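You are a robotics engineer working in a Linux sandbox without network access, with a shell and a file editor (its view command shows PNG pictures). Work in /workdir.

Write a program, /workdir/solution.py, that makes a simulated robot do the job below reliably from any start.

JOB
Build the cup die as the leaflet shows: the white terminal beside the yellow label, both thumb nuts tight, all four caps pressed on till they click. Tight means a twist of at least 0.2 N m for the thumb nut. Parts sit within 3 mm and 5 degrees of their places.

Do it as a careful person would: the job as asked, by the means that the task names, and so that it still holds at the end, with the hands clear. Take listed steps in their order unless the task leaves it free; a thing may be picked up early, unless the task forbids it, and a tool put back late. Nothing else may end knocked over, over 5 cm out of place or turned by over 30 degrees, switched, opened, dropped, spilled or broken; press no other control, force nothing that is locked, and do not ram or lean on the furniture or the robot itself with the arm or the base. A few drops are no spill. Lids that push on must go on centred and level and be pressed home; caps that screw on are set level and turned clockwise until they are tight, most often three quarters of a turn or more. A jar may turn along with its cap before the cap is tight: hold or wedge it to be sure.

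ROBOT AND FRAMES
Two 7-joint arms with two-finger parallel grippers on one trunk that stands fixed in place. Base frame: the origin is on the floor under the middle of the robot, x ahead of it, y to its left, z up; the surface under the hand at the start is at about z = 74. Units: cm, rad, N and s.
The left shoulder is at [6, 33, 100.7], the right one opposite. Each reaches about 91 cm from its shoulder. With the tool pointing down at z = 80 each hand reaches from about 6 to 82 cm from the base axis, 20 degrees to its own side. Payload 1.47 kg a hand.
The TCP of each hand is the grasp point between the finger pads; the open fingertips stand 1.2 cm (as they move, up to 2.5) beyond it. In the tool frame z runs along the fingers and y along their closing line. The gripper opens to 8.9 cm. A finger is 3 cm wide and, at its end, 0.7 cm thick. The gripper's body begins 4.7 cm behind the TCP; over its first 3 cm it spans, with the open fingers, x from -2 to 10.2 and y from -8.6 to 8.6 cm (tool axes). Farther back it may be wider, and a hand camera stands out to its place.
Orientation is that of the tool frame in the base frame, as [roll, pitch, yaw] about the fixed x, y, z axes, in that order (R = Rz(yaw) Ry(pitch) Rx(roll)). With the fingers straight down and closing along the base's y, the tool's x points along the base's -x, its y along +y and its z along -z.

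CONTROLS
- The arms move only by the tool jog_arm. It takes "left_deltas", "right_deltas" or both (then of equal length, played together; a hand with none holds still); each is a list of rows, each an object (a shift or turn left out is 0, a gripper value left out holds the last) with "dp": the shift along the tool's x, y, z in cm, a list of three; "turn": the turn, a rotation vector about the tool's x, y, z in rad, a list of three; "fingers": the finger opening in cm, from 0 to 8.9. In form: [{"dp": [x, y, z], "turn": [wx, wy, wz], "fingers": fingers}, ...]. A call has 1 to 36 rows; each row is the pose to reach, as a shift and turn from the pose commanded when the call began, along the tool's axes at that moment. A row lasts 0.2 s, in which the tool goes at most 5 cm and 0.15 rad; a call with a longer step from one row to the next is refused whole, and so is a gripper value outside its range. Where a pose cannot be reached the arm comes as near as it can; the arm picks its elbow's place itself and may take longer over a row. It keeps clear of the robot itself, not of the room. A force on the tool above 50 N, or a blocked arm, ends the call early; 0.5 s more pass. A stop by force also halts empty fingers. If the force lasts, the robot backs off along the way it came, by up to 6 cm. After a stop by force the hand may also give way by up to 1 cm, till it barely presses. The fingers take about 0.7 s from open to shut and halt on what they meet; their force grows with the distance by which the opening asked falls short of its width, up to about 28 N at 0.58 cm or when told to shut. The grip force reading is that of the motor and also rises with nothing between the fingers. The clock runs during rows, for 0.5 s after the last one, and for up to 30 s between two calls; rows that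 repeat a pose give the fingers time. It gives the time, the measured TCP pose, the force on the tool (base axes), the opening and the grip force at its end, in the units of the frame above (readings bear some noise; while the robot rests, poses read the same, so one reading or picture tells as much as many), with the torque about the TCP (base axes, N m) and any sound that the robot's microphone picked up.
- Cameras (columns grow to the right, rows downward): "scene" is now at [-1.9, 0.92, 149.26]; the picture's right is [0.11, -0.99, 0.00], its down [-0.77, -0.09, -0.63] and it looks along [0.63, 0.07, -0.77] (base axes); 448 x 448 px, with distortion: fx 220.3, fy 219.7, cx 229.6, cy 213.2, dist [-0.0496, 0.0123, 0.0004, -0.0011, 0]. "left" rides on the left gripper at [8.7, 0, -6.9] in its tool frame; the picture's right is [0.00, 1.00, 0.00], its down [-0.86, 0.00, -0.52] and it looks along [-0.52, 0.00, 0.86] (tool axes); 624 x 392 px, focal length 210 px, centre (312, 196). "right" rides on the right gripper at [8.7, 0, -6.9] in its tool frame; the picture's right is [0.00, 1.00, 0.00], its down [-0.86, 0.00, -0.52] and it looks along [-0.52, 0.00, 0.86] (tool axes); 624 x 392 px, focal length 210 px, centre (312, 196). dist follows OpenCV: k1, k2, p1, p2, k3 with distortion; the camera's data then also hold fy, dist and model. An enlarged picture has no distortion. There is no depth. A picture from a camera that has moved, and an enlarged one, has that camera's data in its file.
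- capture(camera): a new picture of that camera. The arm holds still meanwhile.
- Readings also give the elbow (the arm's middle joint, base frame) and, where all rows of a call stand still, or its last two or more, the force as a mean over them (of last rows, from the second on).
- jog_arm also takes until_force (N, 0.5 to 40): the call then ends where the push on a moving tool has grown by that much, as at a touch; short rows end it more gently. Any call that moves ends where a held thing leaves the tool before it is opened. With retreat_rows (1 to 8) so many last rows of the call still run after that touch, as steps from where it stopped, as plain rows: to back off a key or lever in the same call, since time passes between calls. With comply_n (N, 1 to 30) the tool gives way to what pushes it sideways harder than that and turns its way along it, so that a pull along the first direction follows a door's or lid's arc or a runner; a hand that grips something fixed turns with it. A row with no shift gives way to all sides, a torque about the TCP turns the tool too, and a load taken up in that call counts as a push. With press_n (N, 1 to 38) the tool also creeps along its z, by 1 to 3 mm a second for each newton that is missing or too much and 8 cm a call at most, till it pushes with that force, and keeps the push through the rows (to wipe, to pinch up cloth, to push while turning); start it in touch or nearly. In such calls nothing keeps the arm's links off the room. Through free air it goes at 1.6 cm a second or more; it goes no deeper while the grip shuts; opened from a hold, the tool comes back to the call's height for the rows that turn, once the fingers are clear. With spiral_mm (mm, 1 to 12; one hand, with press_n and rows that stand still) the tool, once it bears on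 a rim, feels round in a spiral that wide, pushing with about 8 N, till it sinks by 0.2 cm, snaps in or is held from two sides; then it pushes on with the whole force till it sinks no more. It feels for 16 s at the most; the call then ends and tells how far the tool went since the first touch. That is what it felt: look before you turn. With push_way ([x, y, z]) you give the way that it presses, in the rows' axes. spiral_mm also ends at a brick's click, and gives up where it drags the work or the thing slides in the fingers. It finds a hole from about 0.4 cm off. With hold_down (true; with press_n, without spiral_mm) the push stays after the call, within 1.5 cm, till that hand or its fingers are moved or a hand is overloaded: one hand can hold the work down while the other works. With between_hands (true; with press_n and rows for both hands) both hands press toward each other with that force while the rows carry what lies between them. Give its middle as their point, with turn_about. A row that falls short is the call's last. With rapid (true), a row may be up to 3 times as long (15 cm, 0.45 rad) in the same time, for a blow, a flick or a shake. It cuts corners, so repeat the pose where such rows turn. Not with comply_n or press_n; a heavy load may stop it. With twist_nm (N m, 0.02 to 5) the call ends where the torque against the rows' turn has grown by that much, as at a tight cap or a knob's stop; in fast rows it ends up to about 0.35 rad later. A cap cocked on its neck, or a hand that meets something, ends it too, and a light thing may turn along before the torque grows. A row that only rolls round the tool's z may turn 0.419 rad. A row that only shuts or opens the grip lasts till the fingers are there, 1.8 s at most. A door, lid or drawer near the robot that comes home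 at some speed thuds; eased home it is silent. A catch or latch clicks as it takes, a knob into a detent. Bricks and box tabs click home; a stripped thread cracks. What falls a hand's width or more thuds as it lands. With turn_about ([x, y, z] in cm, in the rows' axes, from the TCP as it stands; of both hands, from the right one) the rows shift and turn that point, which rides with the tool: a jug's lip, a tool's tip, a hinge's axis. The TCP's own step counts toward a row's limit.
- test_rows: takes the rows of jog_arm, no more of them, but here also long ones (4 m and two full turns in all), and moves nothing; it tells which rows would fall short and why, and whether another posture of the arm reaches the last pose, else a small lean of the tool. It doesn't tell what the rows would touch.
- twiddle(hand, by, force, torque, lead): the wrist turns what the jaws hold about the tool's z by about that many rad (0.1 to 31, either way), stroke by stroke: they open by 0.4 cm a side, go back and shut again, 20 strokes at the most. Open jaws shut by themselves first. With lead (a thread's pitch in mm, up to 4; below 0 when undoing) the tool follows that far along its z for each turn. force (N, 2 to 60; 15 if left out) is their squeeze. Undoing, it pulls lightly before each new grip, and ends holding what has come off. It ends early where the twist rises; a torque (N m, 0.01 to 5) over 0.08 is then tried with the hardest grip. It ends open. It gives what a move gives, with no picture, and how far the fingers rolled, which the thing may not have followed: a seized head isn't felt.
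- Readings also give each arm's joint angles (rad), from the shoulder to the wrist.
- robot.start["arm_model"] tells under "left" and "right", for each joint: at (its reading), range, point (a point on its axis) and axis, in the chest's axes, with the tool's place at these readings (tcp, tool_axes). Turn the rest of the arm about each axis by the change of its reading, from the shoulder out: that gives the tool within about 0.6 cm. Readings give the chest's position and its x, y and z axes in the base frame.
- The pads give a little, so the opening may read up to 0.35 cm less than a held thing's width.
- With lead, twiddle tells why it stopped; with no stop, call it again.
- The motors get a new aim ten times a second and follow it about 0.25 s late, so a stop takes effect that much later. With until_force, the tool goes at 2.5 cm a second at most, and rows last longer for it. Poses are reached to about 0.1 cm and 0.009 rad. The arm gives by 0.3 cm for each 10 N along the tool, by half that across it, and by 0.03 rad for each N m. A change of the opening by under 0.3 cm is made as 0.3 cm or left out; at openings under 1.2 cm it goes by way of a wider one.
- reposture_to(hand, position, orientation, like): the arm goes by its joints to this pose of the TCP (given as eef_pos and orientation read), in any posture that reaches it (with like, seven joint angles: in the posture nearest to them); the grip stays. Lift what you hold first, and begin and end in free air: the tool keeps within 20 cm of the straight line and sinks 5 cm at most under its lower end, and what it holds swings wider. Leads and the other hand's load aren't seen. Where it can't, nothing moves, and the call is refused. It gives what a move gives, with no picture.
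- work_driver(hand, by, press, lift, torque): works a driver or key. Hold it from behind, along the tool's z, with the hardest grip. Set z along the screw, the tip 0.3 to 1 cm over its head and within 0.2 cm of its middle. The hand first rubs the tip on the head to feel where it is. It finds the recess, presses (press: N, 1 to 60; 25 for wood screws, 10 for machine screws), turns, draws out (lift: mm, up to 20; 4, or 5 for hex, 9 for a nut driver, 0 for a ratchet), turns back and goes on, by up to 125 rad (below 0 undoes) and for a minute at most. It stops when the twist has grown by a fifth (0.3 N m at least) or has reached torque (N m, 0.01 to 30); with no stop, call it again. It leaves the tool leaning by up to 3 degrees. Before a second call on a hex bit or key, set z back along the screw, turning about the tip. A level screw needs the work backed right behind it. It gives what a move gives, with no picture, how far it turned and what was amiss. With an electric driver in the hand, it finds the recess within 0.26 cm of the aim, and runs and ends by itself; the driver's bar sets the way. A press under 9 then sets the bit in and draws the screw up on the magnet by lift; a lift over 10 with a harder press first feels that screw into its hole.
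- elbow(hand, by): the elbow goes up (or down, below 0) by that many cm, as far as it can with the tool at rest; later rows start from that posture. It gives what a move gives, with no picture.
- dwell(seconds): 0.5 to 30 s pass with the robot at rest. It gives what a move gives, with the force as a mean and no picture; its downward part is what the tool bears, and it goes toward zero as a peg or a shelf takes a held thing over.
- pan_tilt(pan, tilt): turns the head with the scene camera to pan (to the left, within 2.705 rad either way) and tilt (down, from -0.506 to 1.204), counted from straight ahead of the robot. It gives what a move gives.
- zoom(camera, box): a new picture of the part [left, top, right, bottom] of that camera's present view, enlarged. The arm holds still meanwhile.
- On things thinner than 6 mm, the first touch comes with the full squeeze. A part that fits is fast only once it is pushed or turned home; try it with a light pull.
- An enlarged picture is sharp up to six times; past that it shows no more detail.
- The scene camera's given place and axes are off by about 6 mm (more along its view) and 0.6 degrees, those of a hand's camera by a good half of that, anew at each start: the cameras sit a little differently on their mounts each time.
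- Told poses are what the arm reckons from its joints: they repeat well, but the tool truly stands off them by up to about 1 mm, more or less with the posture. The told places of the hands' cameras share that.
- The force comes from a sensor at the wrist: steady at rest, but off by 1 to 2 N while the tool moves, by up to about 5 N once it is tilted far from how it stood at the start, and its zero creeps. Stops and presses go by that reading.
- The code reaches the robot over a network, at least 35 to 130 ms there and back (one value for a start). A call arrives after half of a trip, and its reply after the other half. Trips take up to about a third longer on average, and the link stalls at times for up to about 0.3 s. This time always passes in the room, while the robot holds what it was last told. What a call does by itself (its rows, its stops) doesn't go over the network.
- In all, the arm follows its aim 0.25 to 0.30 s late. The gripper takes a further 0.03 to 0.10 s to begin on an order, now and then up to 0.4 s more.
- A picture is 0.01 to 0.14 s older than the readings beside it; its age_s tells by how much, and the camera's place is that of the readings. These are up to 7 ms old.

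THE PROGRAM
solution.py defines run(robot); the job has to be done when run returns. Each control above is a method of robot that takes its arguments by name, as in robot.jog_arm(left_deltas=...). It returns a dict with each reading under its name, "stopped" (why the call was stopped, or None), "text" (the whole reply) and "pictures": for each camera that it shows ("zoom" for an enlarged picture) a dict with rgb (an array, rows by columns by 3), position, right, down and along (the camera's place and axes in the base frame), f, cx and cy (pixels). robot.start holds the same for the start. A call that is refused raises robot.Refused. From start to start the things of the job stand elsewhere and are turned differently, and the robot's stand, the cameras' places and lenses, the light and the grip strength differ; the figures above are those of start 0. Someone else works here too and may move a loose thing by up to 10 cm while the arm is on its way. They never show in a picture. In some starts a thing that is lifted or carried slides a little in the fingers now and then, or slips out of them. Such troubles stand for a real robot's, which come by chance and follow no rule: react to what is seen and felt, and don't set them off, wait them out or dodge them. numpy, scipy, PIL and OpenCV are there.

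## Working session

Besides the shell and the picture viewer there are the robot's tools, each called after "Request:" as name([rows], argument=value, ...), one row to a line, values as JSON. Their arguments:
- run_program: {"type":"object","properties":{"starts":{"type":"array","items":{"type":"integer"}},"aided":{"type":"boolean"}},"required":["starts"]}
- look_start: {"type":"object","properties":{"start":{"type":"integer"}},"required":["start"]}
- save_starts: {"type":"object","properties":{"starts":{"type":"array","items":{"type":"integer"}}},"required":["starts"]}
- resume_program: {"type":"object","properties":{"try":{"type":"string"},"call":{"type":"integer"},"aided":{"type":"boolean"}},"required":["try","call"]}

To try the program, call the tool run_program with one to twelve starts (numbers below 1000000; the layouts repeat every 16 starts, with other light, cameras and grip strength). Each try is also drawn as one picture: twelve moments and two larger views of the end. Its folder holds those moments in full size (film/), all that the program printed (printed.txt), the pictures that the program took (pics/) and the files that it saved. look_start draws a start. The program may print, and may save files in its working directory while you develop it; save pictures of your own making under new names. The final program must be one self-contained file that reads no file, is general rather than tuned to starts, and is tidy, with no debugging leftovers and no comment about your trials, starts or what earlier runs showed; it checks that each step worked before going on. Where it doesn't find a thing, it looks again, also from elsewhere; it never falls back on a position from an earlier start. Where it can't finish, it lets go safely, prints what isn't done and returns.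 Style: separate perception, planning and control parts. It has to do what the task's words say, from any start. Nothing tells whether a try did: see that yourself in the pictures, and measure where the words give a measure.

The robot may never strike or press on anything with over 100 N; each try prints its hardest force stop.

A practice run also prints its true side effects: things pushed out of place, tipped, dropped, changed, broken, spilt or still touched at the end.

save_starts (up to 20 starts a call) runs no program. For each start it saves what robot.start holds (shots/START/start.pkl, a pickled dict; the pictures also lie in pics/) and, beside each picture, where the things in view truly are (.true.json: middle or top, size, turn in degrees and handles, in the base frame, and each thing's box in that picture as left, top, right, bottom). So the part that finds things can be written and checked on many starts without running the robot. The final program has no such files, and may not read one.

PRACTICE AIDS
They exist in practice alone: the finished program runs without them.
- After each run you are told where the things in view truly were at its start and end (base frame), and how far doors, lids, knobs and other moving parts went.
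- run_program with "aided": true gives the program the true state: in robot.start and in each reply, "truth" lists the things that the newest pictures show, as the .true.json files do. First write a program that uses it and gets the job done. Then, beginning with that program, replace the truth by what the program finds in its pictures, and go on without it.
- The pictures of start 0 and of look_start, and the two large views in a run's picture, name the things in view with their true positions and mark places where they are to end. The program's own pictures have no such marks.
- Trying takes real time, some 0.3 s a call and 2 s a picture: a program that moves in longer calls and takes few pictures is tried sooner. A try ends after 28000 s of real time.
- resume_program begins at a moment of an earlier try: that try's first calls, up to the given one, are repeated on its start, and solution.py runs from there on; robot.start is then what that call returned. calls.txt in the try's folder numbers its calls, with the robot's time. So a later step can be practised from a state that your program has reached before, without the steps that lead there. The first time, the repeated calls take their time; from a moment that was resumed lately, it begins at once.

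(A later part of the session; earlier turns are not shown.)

```bash
cd /workdir; cat src/a_geom.py src/b_shape.py src/c_parts.py
```

```text
"""Builds the cup die from its twenty loose parts, in the order of the leaflet.

Perception matches edge models of the parts to the hand cameras' pictures, planning picks
grasps and paths over a height map of what was seen, and control moves the hands by feel.
Lengths are in cm, angles in rad and forces in N. A pose is a 4 x 4 matrix.
"""

from dataclasses import dataclass, field, replace
from functools import cached_property, lru_cache

import cv2
import numpy as np
from scipy.optimize import linprog
from scipy.spatial.transform import Rotation

# ======================================================================================
# Geometry
# ======================================================================================

X, Y, Z = np.eye(3)
DEG = np.pi / 180


def pose(position=(0, 0, 0), turn=(0, 0, 0)):
    """Pose(s) from position(s) and rotation vector(s)."""
    position, turn = np.broadcast_arrays(np.asarray(position, float), np.asarray(turn, float))
    out = np.zeros(position.shape[:-1] + (4, 4))
    matrices = Rotation.from_rotvec(turn.reshape(-1, 3).copy()).as_matrix()
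    out[..., :3, :3] = matrices.reshape(position.shape + (3,))
    out[..., :3, 3] = position
    out[..., 3, 3] = 1
    return out


def pose_from_axes(position, axes):
    return pose(position, Rotation.from_matrix(np.transpose(axes)).as_rotvec())


def spin(axis, angle):
    return pose(turn=np.multiply.outer(angle, axis))


def inverse(frame):
    return np.linalg.inv(frame)


def rotate(frame, vectors):
    return np.asarray(vectors) @ np.swapaxes(frame[..., :3, :3], -1, -2)


def apply(frame, points):
    """Points (M x 3) of one or many frames, in the frames' parent."""
    return rotate(frame, points) + frame[..., None, :3, 3]


def place(frame, point):
    """One point of one or many frames, in the frames' parent."""
    return apply(frame, [point])[..., 0, :]


def origin(frame):
    return frame[..., :3, 3]


def raised(frame, height):
    return pose(np.multiply.outer(height, Z)) @ frame


def turn_of(frame):
    matrices = frame[..., :3, :3]
    return Rotation.from_matrix(matrices.reshape(-1, 3, 3)).as_rotvec().reshape(matrices.shape[:-1])


def norm(vectors):
    return np.linalg.norm(vectors, axis=-1)


def unit(vectors):
    return vectors / np.maximum(norm(vectors), 1e-9)[..., None]


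def wrap(angle):
    return (angle + np.pi) % (2 * np.pi) - np.pi


def grid(*axes):
    return np.stack(np.meshgrid(*axes, indexing="ij"), -1).reshape(-1, len(axes))


def around(count):
    return np.arange(count) * 2 * np.pi / count


def angle_between(one, other):
    return np.arctan2(norm(np.cross(one, other)), np.sum(one * other, -1))


def swing(start, end):
    """Rotation vector of the shortest turn that takes one direction to another."""
    return unit(np.cross(start, end)) * angle_between(start, end)[..., None]


def tool_pose(position, heading, tilt=0.0):
    """A hand pointing down, its camera looking toward `heading`; tilt > 0 raises the camera."""
    return pose(position) @ spin(Z, heading) @ spin(Y, np.pi + np.asarray(tilt))


def lean_and_heading(tool):
    """Splits a tool's orientation into a lean (rotation vector) from straight down and a heading."""
    lean = swing(-Z, tool[..., :3, 2])
    upright = pose(turn=-lean) @ tool
    return lean, np.arctan2(-upright[..., 0, 1], upright[..., 1, 1])


class Shape:
    """A rigid thing: edges that show in pictures, and solids that hide edges or stand in the way."""

    def __init__(self, pitch=0.2):
        self.pitch = pitch
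        self.points = np.zeros((0, 3))
        self.tangents = np.zeros((0, 3))
        self.depths = np.zeros(0)       # how far an edge lies down a bore
        self.boxes = []                 # (low corner, high corner)
        self.drums = []                 # (x, low z, its radius, high z, its radius)
        self.bores = []                 # (x, radius)

    def _add(self, points, tangents, depth=0.0):
        self.points = np.r_[self.points, points]
        self.tangents = np.r_[self.tangents, np.broadcast_to(tangents, points.shape)]
        self.depths = np.r_[self.depths, np.full(len(points), depth)]
        return self

    def _shares(self, length, least):
        count = max(least, int(length / self.pitch))
        return (np.arange(count) + 0.5) / count

    def line(self, start, end):
        way = np.subtract(end, start)
        return self._add(start + np.outer(self._shares(norm(way), 1), way), unit(way))

    def circle(self, radius, z, x=0.0, depth=0.0):
        angles = 2 * np.pi * self._shares(2 * np.pi * radius, 16)
        cos, sin, zero = np.cos(angles), np.sin(angles), 0 * angles
        return self._add(np.c_[x + radius * cos, radius * sin, z + zero], np.c_[-sin, cos, zero], depth)

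    def rectangle(self, low, high, z):
        corners = [(low[0], low[1], z), (high[0], low[1], z), (high[0], high[1], z), (low[0], high[1], z)]
        for i in range(4):
            self.line(corners[i - 1], corners[i])
        return self

    def box(self, one, other):
        low, high = np.minimum(one, other), np.maximum(one, other)
        self.boxes.append((low, high))
        for x, y in grid((low[0], high[0]), (low[1], high[1])):
            self.line((x, y, low[2]), (x, y, high[2]))
        return self.rectangle(low, high, low[2]).rectangle(low, high, high[2])

    def lathe(self, *profile, at=(0.0,)):
        """Turned bodies at these x, from (radius, z) pairs listed from the bottom up."""
        for x in at:
            for radius, z in profile:
                self.circle(radius, z, x)
            self.drums += [(x, z0, r0, z1, r1) for (r0, z0), (r1, z1) in zip(profile, profile[1:]) if z1 > z0]
        return self

    def bore(self, radius, top, chamfer=0.0, at=(0.0,), bottom=None):
        """Upright holes at these x that open at the height `top` (and `bottom`)."""
        for x in at:
            self.bores.append((x, radius + chamfer))
            self.circle(radius + chamfer, top, x)
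            if chamfer:
                self.circle(radius, top - chamfer, x, chamfer)
            if bottom is not None:
                self.circle(radius, bottom, x)
        return self

    @cached_property
    def low(self):
        return self.points.min(0)

    @cached_property
    def high(self):
        return self.points.max(0)

    @cached_property
    def centre(self):
        return (self.low + self.high) / 2

    @cached_property
    def radius(self):
        return norm(self.points - self.centre).max()

    @lru_cache(maxsize=256)
    def skin(self, pitch):
        """Points on all faces, at most `pitch` apart."""
        def span(start, end):
            return np.linspace(start, end, int(abs(end - start) / pitch) + 2)

        faces = []
        for low, high in self.boxes:
            faces += [grid(*[(low[i], high[i]) if i == axis else span(low[i], high[i]) for i in range(3)])
                      for axis in range(3)]
        for x, z0, r0, z1, r1 in self.drums:
            rims = [(np.interp(z, (z0, z1), (r0, r1)), z) for z in span(z0, z1)]
            rims += [(r, z0) for r in span(0, r0)] + [(r, z1) for r in span(0, r1)]
            for r, z in rims:
                angles = around(int(2 * np.pi * r / pitch) + 1)
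                faces.append(np.c_[x + r * np.cos(angles), r * np.sin(angles), z + 0 * angles])
        return np.concatenate(faces)

    @cached_property
    def paint(self):
        """A few dozen points that show the body's colour from any side."""
        points = self.skin(self.radius / 15)
        for x, radius in self.bores:
            points = points[norm(points[:, :2] - (x, 0)) > radius + 0.1]
        points = points[np.random.default_rng(0).permutation(len(points))[:40]]
        return self.centre + 0.9 * (points - self.centre)

    def outline(self, eyes, stride=1):
        """Edge points, their tangents and whether they show, for N eye places in the shape's frame."""
        points = [np.broadcast_to(self.points[::stride], (len(eyes),) + self.points[::stride].shape)]
        tangents = [np.broadcast_to(self.tangents[::stride], points[0].shape)]
        valid = [np.ones(points[0].shape[:2], bool)]
        for x, z0, r0, z1, r1 in self.drums:
            shares = self._shares((z1 - z0) / stride, int(z1 - z0 > 0.3))[None, :, None]
            offset = eyes[:, :2] - (x, 0)
            cosine = (r0 + (r1 - r0) * (eyes[:, 2] - z0) / (z1 - z0)) / np.maximum(norm(offset), 1e-6)
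            for side in (-1, 1):
                angle = np.arctan2(offset[:, 1], offset[:, 0]) + side * np.arccos(np.clip(cosine, -1, 1))
                outward = np.c_[np.cos(angle), np.sin(angle), 0 * angle][:, None]
                way = (r1 - r0) * outward + (z1 - z0) * Z
                points.append((x, 0, z0) + r0 * outward + shares * way)
                tangents.append(np.broadcast_to(unit(way), points[-1].shape))
                valid.append(np.broadcast_to(np.abs(cosine[:, None]) < 1, points[-1].shape[:2]))
        points, tangents, valid = (np.concatenate(item, 1) for item in (points, tangents, valid))
        mouths = points.copy()
        mouths[:, :len(self.depths[::stride]), 2] += self.depths[::stride]
        return points, tangents, valid & ~self.hides(mouths, eyes[:, None])

    def hides(self, points, eye, margin=-0.008):
        """Whether a solid, grown by `margin`, lies between each point and the eye."""
        ray = eye - points
        (px, py, pz), (rx, ry, rz) = np.moveaxis(points, -1, 0), np.moveaxis(np.where(ray == 0, 1e-9, ray), -1, 0)

        def through(start, way, low, high, enter=0.0, leave=1.0):
            one, other = (low - margin - start) / way, (high + margin - start) / way
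            return np.maximum(enter, np.minimum(one, other)), np.minimum(leave, np.maximum(one, other))

        hidden = np.zeros(px.shape, bool)
        for low, high in self.boxes:
            span = through(px, rx, low[0], high[0], *through(py, ry, low[1], high[1]))
            hidden |= np.less(*through(pz, rz, low[2], high[2], *span))
        for x, z0, r0, z1, r1 in self.drums:
            enter, leave = through(pz, rz, z0, z1)
            slope = (r1 - r0) / (z1 - z0)
            radius, growth = r0 + margin + slope * (pz - z0), slope * rz
            a = rx ** 2 + ry ** 2 - growth ** 2
            b = (px - x) * rx + py * ry - radius * growth
            c = (px - x) ** 2 + py ** 2 - radius ** 2
            closest = np.clip(-b / np.maximum(a, 1e-6), enter, leave)
            inside = [(a * t + 2 * b) * t + c < 0 for t in (enter, leave, closest)]
            hidden |= (enter < leave) & (inside[0] | inside[1] | inside[2])
        return hidden


# ======================================================================================
# The things of the job. Each stands on its own z = 0 (the die base: its top face), and its
# x runs along the die, so that the yellow label and the white terminal lie toward -y.
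# ======================================================================================

STUDS, NESTS, BUSHES = (-7.9, 7.9), (-2.9, 2.9), (-12.4, 12.4)
THREAD, PITCH = 0.75, 0.125     # how far a nut is screwed on, and how far in one turn


@dataclass(eq=False)
class Kind:
    name: str
    shape: Shape
    colour: str
    width: float = 0.0              # between the fingers
    levels: tuple = ()              # heights on the part at which the fingertips may end
    round: bool = False
    reversible: bool = False        # a plate may lie end for end, a round part upside down
    upright: float = 0.8            # cosine of the most that the hand may lean when it puts the part in
    mark: tuple = None              # (colour, points) of a patch that tells its ends apart


@dataclass(eq=False)
class Thing:
    kind: Kind
    pose: np.ndarray
    loose: bool = False

    @property
    def centre(self):
        return place(self.pose, self.kind.shape.centre)


def plate(length, width, thickness):
    return Shape(0.3).box((-length / 2, -width / 2, 0), (length / 2, width / 2, thickness))


def turned(*profile):
    return Shape(0.15).lathe(*profile)


def patch(low, high, z):
    return grid(np.linspace(low[0], high[0], 6), np.linspace(low[1], high[1], 2), [z])


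TRAY = Kind("tray", plate(80, 32, 1.2), "wood")
LEAFLET = Kind("leaflet", plate(42, 29.7, 0.1), "white")
HOLDER = Kind("pillar holder", turned((1.7, 0), (1.7, 3)).bore(0.97, 3), "wood", round=True)
BASE = Kind("die base",
            Shape(0.25).box((-14.93, -4.39, -1.6), (14.93, 4.39, 0)).rectangle((-8.5, -4.27), (0.5, -2.96), 0)
            .lathe((0.4, 0), (0.4, 5.65), (0.3, 5.75), at=STUDS)
            .lathe((1.6, 0), (1.6, 3), at=BUSHES).bore(0.83, 3, 0.15, at=BUSHES),
            "steel", mark=("yellow", patch((-8, -4), (0, -3.2), 0)))
INSULATOR = Kind("insulating plate", plate(18.8, 5.18, 0.8).bore(0.46, 0.8, at=STUDS),
                 "brown", 5.18, (0.2, 0.4), reversible=True)
HEATER = Kind("heater plate",
              plate(18.8, 5.18, 1.2).bore(0.46, 1.2, at=STUDS).bore(0.95, 1.2, at=NESTS)
              .box((4.2, -3.8, 0.2), (6.6, -2.6, 1.06)),
              "black", 5.18, (0.25, 0.6), mark=("white", patch((4.5, -3.5), (6.3, -2.9), 1.06)))
CAVITY = Kind("cavity block", plate(18.8, 5.18, 2.2).bore(0.46, 2.2, at=STUDS).bore(2.12, 2.2, at=NESTS),
              "steel", 5.18, (0.5, 1.0), reversible=True)
PUNCH_PLATE = Kind("punch plate", plate(29, 4.2, 1.2).bore(0.84, 1.2, at=BUSHES).bore(0.48, 1.2, at=NESTS),
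                   "teal", 4.2, (0.25, 0.65), reversible=True)
PLUG = Kind("ejector plug", turned((0.8, 0), (0.9, 0.1), (0.9, 1.85), (0.75, 2)), "brass", 1.8, (1.35, 0.8), round=True)
NUT = Kind("thumb nut", turned((1, 0), (1, 0.5), (1.31, 0.5), (1.29, 1.6)).bore(0.42, 1.6, 0.07),
           "brass", 2.65, (0.55,), round=True, upright=0.999, mark=("dark", patch((-0.1, -0.1), (0.1, 0.1), 1.55)))
PUNCH = Kind("cup punch",
             turned((1.27, 0), (2, 1.35), (1.65, 1.35), (1.65, 4.65), (1.5, 4.8), (0.4, 4.8), (0.4, 6.8), (0.22, 7.1)),
             "steel", 3.3, (2.6, 3.2), round=True)
RING = Kind("draw ring", turned((2.5, 0), (2.5, 0.95), (2.45, 1)).bore(1.72, 1, 0.06, bottom=0),
            "brass", 5.0, (0.25, 0.55), round=True, reversible=True)
PILLAR = Kind("guide pillar", turned((0.7, 0), (0.8, 0.1), (0.8, 10.7), (0.5, 11)), "steel", 1.6, (7.5, 6.0), round=True)
SPRING = Kind("rubber spring", turned((1.6, 0), (1.6, 4.6)).bore(0.87, 4.6, bottom=0),
              "red", 3.2, (2.0, 3.0, 1.0), round=True, reversible=True)
PILLAR_CAP = Kind("pillar cap", turned((1.3, 0), (1.3, 1.15), (1.3, 1.5), (1.1, 1.7)), 
                  "yellow", 2.6, (0.4, 0.9), round=True, mark=("yellow", patch((-0.1, -0.1), (0.1, 0.1), 1.7)))
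PUNCH_CAP = Kind("punch cap", turned((0.9, 0), (0.9, 1.03), (0.9, 1.5), (0.7, 1.7)), "black", 1.8, (0.4, 0.9), round=True)


@dataclass(eq=False)
class Step:
    """One part of the leaflet: its place on the base, and what it is lined up with at which height."""
    kind: Kind
    x: float
    z: float
    guide: Kind
    entry: float
    fit: str = "sliding"    # or "tight", "screwed" or "snapped"
    part: Thing = None      # once it is in

    @property
    def name(self):
        return self.kind.name if not self.x else f"{'left' if self.x < 0 else 'right'} {self.kind.name}"


def leaflet():
    table = [(INSULATOR, [0], 0.0, BASE, 5.75),
             (HEATER, [0], 0.8, BASE, 5.75),
             (PLUG, NESTS, 0.8, HEATER, 2.0, "tight"),
             (CAVITY, [0], 2.0, BASE, 5.75),
             (NUT, STUDS, 4.2, BASE, 5.75, "screwed"),
             (PUNCH, NESTS, 2.82, CAVITY, 4.2),
             (RING, NESTS, 4.2, PUNCH, 7.62),
             (PILLAR, BUSHES, 0.0, BASE, 3.0),
             (SPRING, BUSHES, 3.0, PILLAR, 11.0),
             (PUNCH_PLATE, [0], 7.6, BASE, 11.0),
             (PILLAR_CAP, BUSHES, 9.85, PUNCH_PLATE, 11.0, "snapped"),
             (PUNCH_CAP, NESTS, 8.8, PUNCH_PLATE, 9.92, "snapped")]
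    return [Step(kind, x, *rest) for kind, places, *rest in table for x in places]


CAMERA_MOUNT = pose_from_axes((8.7, 0, -6.95), [(0, 1, 0), (-0.856, 0, -0.517), (-0.517, 0, 0.856)])


def fingertip(width):
    """How far the fingertips stand beyond the TCP at this opening."""
    return np.sqrt(5.5 ** 2 - (width / 2 - 0.9) ** 2) - 3


@lru_cache(maxsize=128)
def gripper(width, whole=False):
    """What the hand's camera sees of the gripper, or the whole hand up to the wrist; in the tool's frame."""
    shape, half, tip = Shape(9), width / 2, fingertip(width)
    for side in (-1, 1):
        shape.box((-1.5, side * half, tip - 1.1), (1.5, side * (half + 0.7), tip))
        shape.box((-1.5, side * half, tip - 4.1), (1.5, side * (half + 1.35), tip - 1.1))
        shape.box((-1.5, side * half, -7), (1.5, side * (half + 1.8), tip - 3.9))
        shape.box((-1.5, side * half, -8), (1.5, side * (5.5 + 0.75 * half), -4.2))
    shape.box((-2.2, -5.2, -8), (2.9, 5.2, -4.7))
    if whole:
        shape.box((-6, -5.2, -12), (3.8, 5.2, -8)).box((3.8, -2.2, -12), (10.7, 2.2, -6.2))
        shape.lathe((5.5, -30), (5, -12))
    return Kind("gripper", shape, "black")
```

```bash
cd /workdir; cat src/d_view.py src/e_world.py
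```

```text
# ======================================================================================
# Perception
# ======================================================================================

DIRECTIONS = 8

# Lowest and highest redness, yellowness and brightness; see View.shades.
COLOURS = {name: np.array(limits) for name, limits in {
    "wood": [(0.12, 0.25, -9), (0.45, 0.85, 9)],
    "brown": [(0.28, 0.0, -9), (0.8, 0.3, 9)],
    "red": [(0.75, -0.3, -9), (9, 0.6, 9)],
    "teal": [(-9, -0.4, -9), (-0.18, 0.1, 9)],
    "brass": [(0.05, 0.85, -9), (0.55, 9, 9)],
    "yellow": [(0.05, 0.7, -9), (0.45, 9, 9)],
    "steel": [(-0.15, -0.1, -9), (0.2, 0.35, 9)],
    "black": [(-0.2, -0.25, -9), (0.2, 0.25, -0.3)],
    "white": [(-0.12, -0.1, 0.15), (0.15, 0.3, 9)],
    "dark": [(-9, -9, -9), (9, 9, -0.25)],
}.items()}


@dataclass(eq=False)
class Lens:
    """How a hand's camera truly sits on its mount, and its colour cast."""
    error: np.ndarray = field(default_factory=pose)
    grey: np.ndarray = field(default_factory=lambda: np.ones(3))


class View:
    """One picture with its camera, the fingers that stand in it, and its edges and colours."""

    def __init__(self, picture, lens, width):
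        self.lens = lens
        self.told = pose_from_axes(picture["position"], [picture[axis] for axis in ("right", "down", "along")])
        self.tool = self.told @ inverse(CAMERA_MOUNT)
        self.fingers = Thing(gripper(round(width, 1)), self.tool)
        self.focal = picture["f"]
        self.middle = np.array([picture["cx"], picture["cy"]]) - 0.5
        self.rgb = cv2.GaussianBlur(np.asarray(picture["rgb"], np.float32), (0, 0), 0.9)
        self.size = np.array(self.rgb.shape[1::-1])
        self.tones = 16 * np.sqrt(self.rgb + 10)

    @property
    def frame(self):
        return self.told @ self.lens.error

    def project(self, points):
        """Pixels of points, and how many pixels a centimetre spans there."""
        local = (points - origin(self.frame)) @ self.frame[:3, :3]
        scale = self.focal / np.maximum(local[..., 2], 0.1)
        return local[..., :2] * scale[..., None] + self.middle, scale

    def holds(self, pixels, border=3):
        return ((pixels > border) & (pixels < self.size - 1 - border)).all(-1)

    def clear(self, points, screens):
        """Whether neither the fingers nor any of the screening things hides each point."""
        eye, free = origin(self.frame), np.ones(len(points), bool)
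        for thing in (self.fingers, *screens):
            near = norm(np.cross(unit(points - eye), thing.centre - eye)) < thing.kind.shape.radius
            if near.any():
                local = inverse(thing.pose)
                margin = 0.1 if thing is self.fingers else -0.04
                free[near] &= ~thing.kind.shape.hides(apply(local, points[near]), place(local, eye), margin)
        return free

    def lookup(self, pixels):
        column, row = np.moveaxis(np.clip(pixels + 0.5, 0, self.size - 1).astype(int), -1, 0)
        return row, column

    @cached_property
    def slopes(self):
        """The steepest of the three colours' slopes along the columns and rows, and the level of the grain."""
        both = np.stack([cv2.Sobel(self.tones, cv2.CV_32F, *order, scale=1 / 8) for order in ((1, 0), (0, 1))], -1)
        steepest = np.take_along_axis(both, norm(both).argmax(-1)[..., None, None], 2)[:, :, 0]
        return steepest, max(0.35, float(np.median(norm(steepest))))

    @cached_property
    def edge_gaps(self):
        """For each edge direction, the distance in pixels to the nearest edge that runs that way."""
        slopes, grain = self.slopes
        across, down = (np.ascontiguousarray(100 * slopes[..., i]).astype(np.int16) for i in range(2))
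        edges = cv2.Canny(across, down, 250 * grain, 450 * grain, L2gradient=True) > 0
        direction = np.arctan2(slopes[..., 0], -slopes[..., 1])
        others = [~edges | (np.abs(wrap(2 * direction - double)) > 46 * DEG) for double in around(DIRECTIONS)]
        return np.array([cv2.distanceTransform(mask.astype(np.uint8), cv2.DIST_L2, 3) for mask in others], np.float16)

    def edge_gap(self, points, tangents):
        """Distance in cm from points to the picture's edges that run along their tangents."""
        pixels, scale = self.project(points)
        way = self.project(points + 0.01 * tangents)[0] - pixels
        direction = np.round(np.arctan2(way[..., 1], way[..., 0]) * DIRECTIONS / np.pi).astype(int) % DIRECTIONS
        return np.maximum(self.edge_gaps[(direction, *self.lookup(pixels))] - 0.5, 0) / scale

    def edge_offsets(self, pixels, normals, window):
        """How far along each normal the likeliest edge lies, in pixels, and whether there is one."""
        steps = np.arange(-int(window) - 2, int(window) + 3)
        line = pixels[:, None] + steps[:, None] * normals[:, None]
        along = normals[:, None, ::-1] * (1, -1)
        profile = np.mean([cv2.remap(self.tones, (line + side * along).astype(np.float32), None, cv2.INTER_LINEAR,
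                                     borderMode=cv2.BORDER_REPLICATE) for side in (-1.5, 0, 1.5)], 0)
        slope = norm(profile[:, 2:] - profile[:, :-2]) / (2 * self.slopes[1])
        before, peak, after, steps = slope[:, :-2], slope[:, 1:-1], slope[:, 2:], steps[2:-2]
        merit = np.where((peak >= before) & (peak > after) & (peak > 3), np.minimum(peak, 15), 0)
        merit = merit * np.exp(-0.5 * (steps / (0.6 * window)) ** 2)
        best = np.arange(len(merit)), merit.argmax(1)
        between = 0.5 * (before - after)[best] / np.minimum((before - 2 * peak + after)[best], -1e-6)
        return steps[best[1]] + between, merit[best] > 0

    @cached_property
    def shades(self):
        """Per pixel: redness, yellowness and brightness, on log scales."""
        red, green, blue = np.moveaxis(np.log((self.rgb + 3) / self.lens.grey), -1, 0)
        brightness = np.maximum(red, green)
        return np.stack([red - green, green - blue, brightness - np.median(brightness)], -1)

    def tint(self, points, colour):
        """From 0 to 1, how well the picture's colour at each point agrees with a named colour."""
        low, high = COLOURS[colour]
        pixels = self.lookup(self.project(points)[0])
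        shades = self.shades[pixels]
        beyond = np.maximum(np.maximum(low - shades, shades - high), 0) / (0.08, 0.12, 0.2)
        glare = colour in ("brass", "steel") and self.rgb[pixels].max(-1, initial=0) > 235
        return np.maximum(np.exp(-np.sum(beyond ** 2, -1)), glare)


def edge_equations(view, shape, frame, screens, window):
    """Matches a posed shape's outline to the picture. Gives the points, the ways in which a shift of
    theirs would show, the shifts that the picture asks for (cm), and the weights of these."""
    points, tangents, shown = (item[0] for item in shape.outline(place(inverse(frame), origin(view.frame))[None]))
    points, tangents = apply(frame, points[shown]), rotate(frame, tangents[shown])
    shown = view.holds(view.project(points)[0]) & view.clear(points, screens)
    points, tangents = points[shown], tangents[shown]
    if not len(points):
        return points, points, np.zeros(0), np.zeros(0)
    pixels, scale = view.project(points)
    ways = unit(np.cross(tangents, points - origin(view.frame)))
    along = unit(view.project(points + 0.01 * tangents)[0] - pixels)
    normals = along[:, ::-1] * (1, -1)
    gains = np.sum((view.project(points + 0.01 * ways)[0] - pixels) * normals, 1) / 0.01
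    window = np.clip(window * np.median(scale), 1.6, 40)
    offsets, found = view.edge_offsets(pixels, normals, window)
    noise = np.hypot(0.3 * window / scale, 0.01)
    weights = found / (1 + (offsets / (0.4 * window)) ** 2) ** 2 / noise ** 2 * min(1, 60 / len(points))
    return points, ways, offsets / gains, weights


def moved(frame, pivot, change):
    """A frame after a shift and a turn about `pivot`, given as six numbers in the base's axes."""
    return pose(pivot + change[..., :3], change[..., 3:]) @ pose(-pivot) @ frame


def fit(thing, views, spread, screens=(), axes=np.eye(3), start=None):
    """The pose at which a thing's outline lies on the pictures' edges. `spread` tells how far it may be
    from where it is thought to be: three shifts and three turns, along `axes`."""
    basis = np.kron(np.eye(2), axes)
    prior = basis @ np.diag(1 / np.square(spread)) @ basis.T
    frame = thing.pose if start is None else start
    for width in (0.15, 0.15, 0.1, 0.07, 0.05, 0.03, 0.03):
        centre = place(frame, thing.kind.shape.centre)
        normal, right = prior.copy(), -prior @ np.r_[centre - thing.centre, turn_of(frame @ inverse(thing.pose))]
        for view in views:
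            points, ways, shifts, weights = edge_equations(view, thing.kind.shape, frame, screens, width)
            rows = np.c_[ways, np.cross(points - centre, ways)]
            normal += rows.T @ (weights[:, None] * rows)
            right += rows.T @ (weights * shifts)
        frame = moved(frame, centre, np.linalg.solve(normal, right))
    if thing.kind.round:
        frame = pose(origin(frame), swing(thing.pose[:3, 2], frame[:3, 2])) @ pose(turn=turn_of(thing.pose))
    return frame


def edge_share(shape, frames, views, tolerance, screens=(), stride=1):
    """For each pose, the share of the shape's visible outline that lies on edges of the pictures."""
    hits, seen, whole = np.zeros(len(frames)), np.zeros(len(frames)), np.ones(len(frames))
    for view in views:
        pixels, scale = view.project(place(frames, shape.centre))
        near = view.holds(pixels, -shape.radius * scale[:, None]) & (scale < view.focal)
        if not near.any():
            continue
        points, tangents, shown = shape.outline(place(inverse(frames[near]), origin(view.frame)), stride)
        points, tangents = apply(frames[near], points), rotate(frames[near], tangents)
        whole[near] = shown.sum(1)
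        shown &= view.holds(view.project(points)[0])
        shown[shown] = view.clear(points[shown], screens)
        hits[near] += np.sum(shown * np.exp(-(view.edge_gap(points, tangents) / tolerance) ** 2), 1)
        seen[near] += shown.sum(1)
    return hits / np.maximum(seen, 0.3 * whole)


def average_over(views, points, measure):
    """Mean of a measure over each row of points and all the views that hold them."""
    total, count = np.zeros(len(points)), np.zeros(len(points))
    for view in views:
        inside = view.holds(view.project(points)[0])
        rows = inside.any(1)
        total[rows] += np.sum(measure(view, rows) * inside[rows], 1)
        count += inside.sum(1)
    return total / np.maximum(count, 0.3 * points.shape[1])


def colour_share(colour, patch_points, frames, views):
    points = apply(frames, patch_points)
    return average_over(views, points, lambda view, rows: view.tint(points[rows], colour))


def locate(thing, views, spread, screens=(), axes=np.eye(3)):
    """Looks for a thing within about `spread` of its pose. Gives the pose and how much of the outline agrees."""
    shape, spread, basis = thing.kind.shape, np.asarray(spread), np.kron(np.eye(2), axes)
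    random, levers = np.random.default_rng(0), np.repeat([1, shape.radius], 3)
    middle, scatter, stride = np.zeros(6), spread, max(1, len(shape.points) // 100)
    for _ in range(5):
        changes = np.r_[[middle], middle + scatter * random.normal(size=(160, 6))]
        tolerance = np.clip(0.5 * np.max(scatter * levers), 0.05, 0.6)
        merit = edge_share(shape, moved(thing.pose, thing.centre, changes @ basis.T), views, tolerance, screens, stride)
        best = changes[np.argsort(0.004 * norm(changes / spread) ** 2 - merit)[:12]]
        middle, scatter = best[:4].mean(0), 0.7 * best.std(0) + 0.15 * scatter
    frame = fit(thing, views, spread, screens, axes, moved(thing.pose, thing.centre, basis @ middle))
    return frame, edge_share(shape, frame[None], views, 0.07, screens)[0]


def calibrate(lens, base, views, spread):
    """Finds how a camera sits on its mount, and the die base's pose, from views of the base all round.
    Gives the share of the base's outline that then agrees with the views."""
    matches = []
    for view in views:
        frame, share = locate(base, [view], spread * np.array([1, 1, 1, 0.01, 0.01, 0.03]))
        points, ways, shifts, weights = edge_equations(view, base.kind.shape, frame, (), 0.05)
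        rays = unit(points + shifts[:, None] * ways - origin(view.frame))
        planes = unit(ways - rays * np.sum(ways * rays, 1)[:, None]) @ view.frame[:3, :3]
        matches.append((view, apply(inverse(frame), points), planes, weights * share ** 4))
    prior = np.array([3, 3, 3, 0.002, 0.002, 0.1, 0.4, 0.4, 0.7, 0.005, 0.005, 0.005]) ** -2
    for outlier in np.geomspace(2, 0.1, 8):
        normal = np.diag(prior)
        right = -prior * np.r_[0, 0, 0, swing(Z, base.pose[:3, 2]), origin(lens.error), turn_of(lens.error)]
        for view, model, planes, weights in matches:
            points, ways = apply(base.pose, model), rotate(view.frame, planes)
            seen = apply(inverse(view.frame), points)
            shifts = -np.sum(seen * planes, 1)
            weights = 0.1 * weights / (1 + (shifts / outlier) ** 2)
            rows = np.c_[ways, np.cross(points - base.centre, ways), -planes, -np.cross(seen, planes)]
            normal += rows.T @ (weights[:, None] * rows)
            right += rows.T @ (weights * shifts)
        change = np.linalg.solve(normal, right)
        base.pose = moved(base.pose, base.centre, change[:6])
        lens.error = lens.error @ pose(change[6:9], change[9:])
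    return edge_share(base.kind.shape, base.pose[None], views, 0.1)[0]


def looks_right(kind, frames, views):
    """From 0 to 1, how well the colours at each pose agree with this kind of thing."""
    merit = colour_share(kind.colour, kind.shape.paint, frames, views)
    return merit * (0.3 + 0.7 * colour_share(*kind.mark, frames, views)) if kind.mark else merit


def attitudes(kind, tumbled):
    """Poses in which a kind of thing can rest on z = 0, its middle over the origin."""
    if not kind.round:
        turns = spin(Z, around(72)[:36 if kind.reversible else 72])
    elif not tumbled:
        turns = pose()[None]
    else:
        lying = spin(Z, around(24)[:12 if kind.reversible else 24]) @ spin(Y, np.pi / 2)
        turns = np.r_[[pose()], lying] if kind.reversible else np.r_[[pose(), spin(Y, np.pi)], lying]
    turns = turns @ pose(-kind.shape.centre)
    return raised(turns, -apply(turns, kind.shape.points)[..., 2].min(1))


def suggest(kind, view, spots, turns):
    """Poses over the given spots at which one picture shows roughly this thing's colour and top edges."""
    spots = spots[view.holds(view.project(spots + kind.shape.centre[2] * Z)[0])]
    frames, merits = [np.zeros((0, 4, 4))], [np.zeros(0)]
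    for turn in turns:
        hopeful = spots[view.tint(spots[:, None] + apply(turn, kind.shape.paint[:8]), kind.colour).mean(1) > 0.45]
        points, tangents, shown = (item[0] for item in kind.shape.outline(place(inverse(turn), 35 * Z)[None]))
        some = np.random.default_rng(0).permutation(np.flatnonzero(shown))[:20]
        gaps = view.edge_gap(hopeful[:, None] + apply(turn, points[some]), rotate(turn, tangents[some]))
        merit = np.exp(-(gaps / (0.25 if kind.round else 0.6)) ** 2).mean(1)
        best = np.argsort(-merit)[:60]
        frames.append(pose(hopeful[best]) @ turn)
        merits.append(merit[best])
    return np.concatenate(frames)[np.argsort(-np.concatenate(merits))[:60]]


# How far a held thing may be off along the tool's axes: just after it was taken, and after a slide.
UNMOVED = np.array([0.1, 0.05, 0.002, 0.002, 0.002, 0.003])
SLID = np.array([0.5, 0.05, 0.4, 0.005, 0.1, 0.005])


def play(kind):
    """How far a roughly known, resting thing may be off: three shifts and three turns."""
    return np.array([0.3, 0.3, 0.08, 0.01, 0.01, 0.12] if kind.round else [0.5, 0.5, 0.12, 0.02, 0.02, 0.03])


class Relief:
    """Heights of the table and of the given things on it, seen from above."""

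    CELL, CORNER, CELLS = 0.25, np.array([0, -90]), np.array([480, 720])

    def __init__(self, table, things):
        self.heights = np.full(self.CELLS, table, np.float32)
        for thing in things:
            points = apply(thing.pose, thing.kind.shape.skin(self.CELL))
            np.maximum.at(self.heights, self.cells(points), points[:, 2].astype(np.float32))
        self.grown = {}

    def cells(self, points):
        index = np.clip(((points[..., :2] - self.CORNER) / self.CELL).astype(int), 0, self.CELLS - 1)
        return index[..., 0], index[..., 1]

    def under(self, points, margin=0.25):
        """The greatest height within `margin` of each point."""
        if margin not in self.grown:
            size = 2 * round(margin / self.CELL) + 1
            self.grown[margin] = cv2.dilate(self.heights, cv2.getStructuringElement(cv2.MORPH_ELLIPSE, (size, size)))
        return self.grown[margin][self.cells(points)]


class World:
    """What is known of the table and the things on it."""

    AREA = np.array([(24, -60), (90, 60)])
    SURE = 0.42     # the merit from which a match counts

    def __init__(self):
        self.table = 74.0
        self.things = []
        self.base = None

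    def others(self, *without):
        return [thing for thing in self.things if thing not in without]

    def screens(self, *without):
        return [thing for thing in self.others(*without) if thing.kind is not TRAY]

    def relief(self, *without):
        return Relief(self.table, self.others(*without))

    def loose(self, kind):
        return [thing for thing in self.things if thing.kind is kind and thing.loose]

    def shift_die(self, old, new):
        """Slides the base and all that is built on it, so that a part of it goes from one pose to another."""
        change = np.r_[origin(new) - origin(old), turn_of(new @ inverse(old))] * (1, 1, 0, 0, 0, 1)
        for thing in self.things:
            if thing is self.base or (thing.kind.levels and not thing.loose):
                thing.pose = moved(thing.pose, origin(old), change)

    def spots(self, step, middle=None, reach=99, on_die=False):
        """Free places at which a thing may rest; with `on_die`, also those on top of the fixed things."""
        low, high = self.AREA if middle is None else np.clip([middle[:2] - reach, middle[:2] + reach], *self.AREA)
        spots = grid(np.arange(low[0], high[0], step), np.arange(low[1], high[1], step), [0.0])
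        ground = [thing for thing in self.things if thing.kind is TRAY or (on_die and not thing.loose)]
        spots[:, 2] = Relief(self.table, ground).under(spots, 0)
        return spots[self.relief().under(spots) < spots[:, 2] + (2 if on_die else 0.3)]

    def settled(self, thing):
        """The pose in which a thing comes to rest where it is. A plate may lean on an edge."""
        shape, axis, relief = thing.kind.shape, thing.pose[:3, 2], self.relief(thing)
        level = np.sign(axis[2]) * Z if abs(axis[2]) > 0.7 else unit(axis * (1, 1, 0))
        flat = moved(thing.pose, thing.centre, np.r_[0, 0, 0, swing(axis, level)])
        if thing.kind.round:
            return raised(flat, relief.under(thing.centre) - apply(flat, shape.points)[:, 2].min())
        low, high = shape.boxes[0]
        sole = rotate(flat, grid(*(np.arange(low[i] + 0.1, high[i], 0.25) for i in range(2)), [0]))
        middle = place(thing.pose, high[2] * Z)
        heights = relief.under(middle + sole, 0)
        height, *slope = linprog([1, 0, 0], -np.c_[np.ones(len(sole)), sole[:, :2]], -heights, bounds=(None, None)).x
        leaning = pose(turn=swing(Z, unit(Z - (*slope, 0)))) @ pose(turn=turn_of(flat))
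        return pose((*(middle - high[2] * leaning[:3, 2])[:2], height)) @ leaning

    def refine(self, thing, views):
        """Corrects the pose of a resting thing; gives the merit of the match."""
        kind, screens = thing.kind, self.screens(thing)
        thing.pose, share = locate(thing, views, play(kind), screens)
        if kind not in (BASE, TRAY, LEAFLET, PILLAR):
            rest = replace(thing, pose=self.settled(thing))
            if norm(rest.centre - thing.centre) < 1:
                frame = fit(rest, views, play(kind) * (1, 1, 0.05, 0.3, 0.3, 1), screens)
                other = edge_share(kind.shape, frame[None], views, 0.07, screens)[0]
                if other > share - 0.15:
                    thing.pose, share = frame, max(share, other)
        return share * looks_right(kind, thing.pose[None], views)[0]

    def taken(self, thing):
        """Whether a like thing is already known in that place."""
        return any(other.kind is thing.kind and norm(other.centre - thing.centre) < 0.8 * max(thing.kind.width, 2)
                   for other in self.others(thing))

    def best_match(self, kind, frames, views):
        """Refines the likeliest of the given poses; gives the thing if one of them is a match."""
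        stride, tolerance = max(1, len(kind.shape.points) // 60), 0.25 if kind.round else 0.5
        merits = looks_right(kind, frames, views) * edge_share(kind.shape, frames, views, tolerance, self.screens(), stride)
        best, best_merit = None, self.SURE
        for _ in range(6):
            if merits.max(initial=0) < 0.8 * best_merit:
                break
            thing = Thing(kind, frames[merits.argmax()], loose=bool(kind.levels))
            alike = norm(turn_of(frames @ inverse(thing.pose))) < 0.3
            merits[alike & (norm(origin(frames) - origin(thing.pose)) < 1)] = 0
            merit = self.refine(thing, views)
            if merit > best_merit and not self.taken(thing):
                best, best_merit = thing, merit
        return best

    def search(self, kind, views, middle=None, reach=99, tumbled=False):
        """Looks for one more thing of a kind in the pictures, and takes note of it if it is there."""
        turns = attitudes(kind, tumbled)
        spots = self.spots(0.4 if kind.round else 0.7, middle, reach, on_die=tumbled and middle is not None)
        if kind is BASE:
            spots += TRAY.shape.high[2] * Z
        thing = self.best_match(kind, np.concatenate([suggest(kind, view, spots, turns) for view in views]), views)
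        if thing:
            self.things.append(thing)
        return thing

    def search_furniture(self, views):
        """Finds the tray under the base and the leaflet behind it; both stand square to the base."""
        self.table = origin(self.base.pose)[2] + BASE.shape.low[2] - TRAY.shape.high[2]
        ground = pose((*origin(self.base.pose)[:2], self.table), turn_of(self.base.pose)[2] * Z)
        easel = raised(spin(X, 60 * DEG) @ pose(-LEAFLET.shape.low[1] * Y), 0.4)
        for kind, stance, depths in ((TRAY, pose(), (-12, 12)), (LEAFLET, easel, (10, 45))):
            frames = ground @ pose(grid(np.arange(-20, 21), np.arange(*depths, 0.7), [0])) @ stance
            thing = self.best_match(kind, frames, views)
            if thing is None:
                return False
            if kind is TRAY:
                thing.pose = pose((*origin(thing.pose)[:2], self.table), turn_of(thing.pose)[2] * Z)
            self.things.append(thing)
        return True

    def note_pillar(self, holder, views):
        """Takes note of the pillar in a holder, if there is one."""
        pillar = Thing(PILLAR, holder.pose, loose=True)
        pillar.pose, share = locate(pillar, views, (0.1, 0.1, 0.1, 0.015, 0.015, 0.01), self.screens())
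        if share > self.SURE:
            self.things.append(pillar)
```

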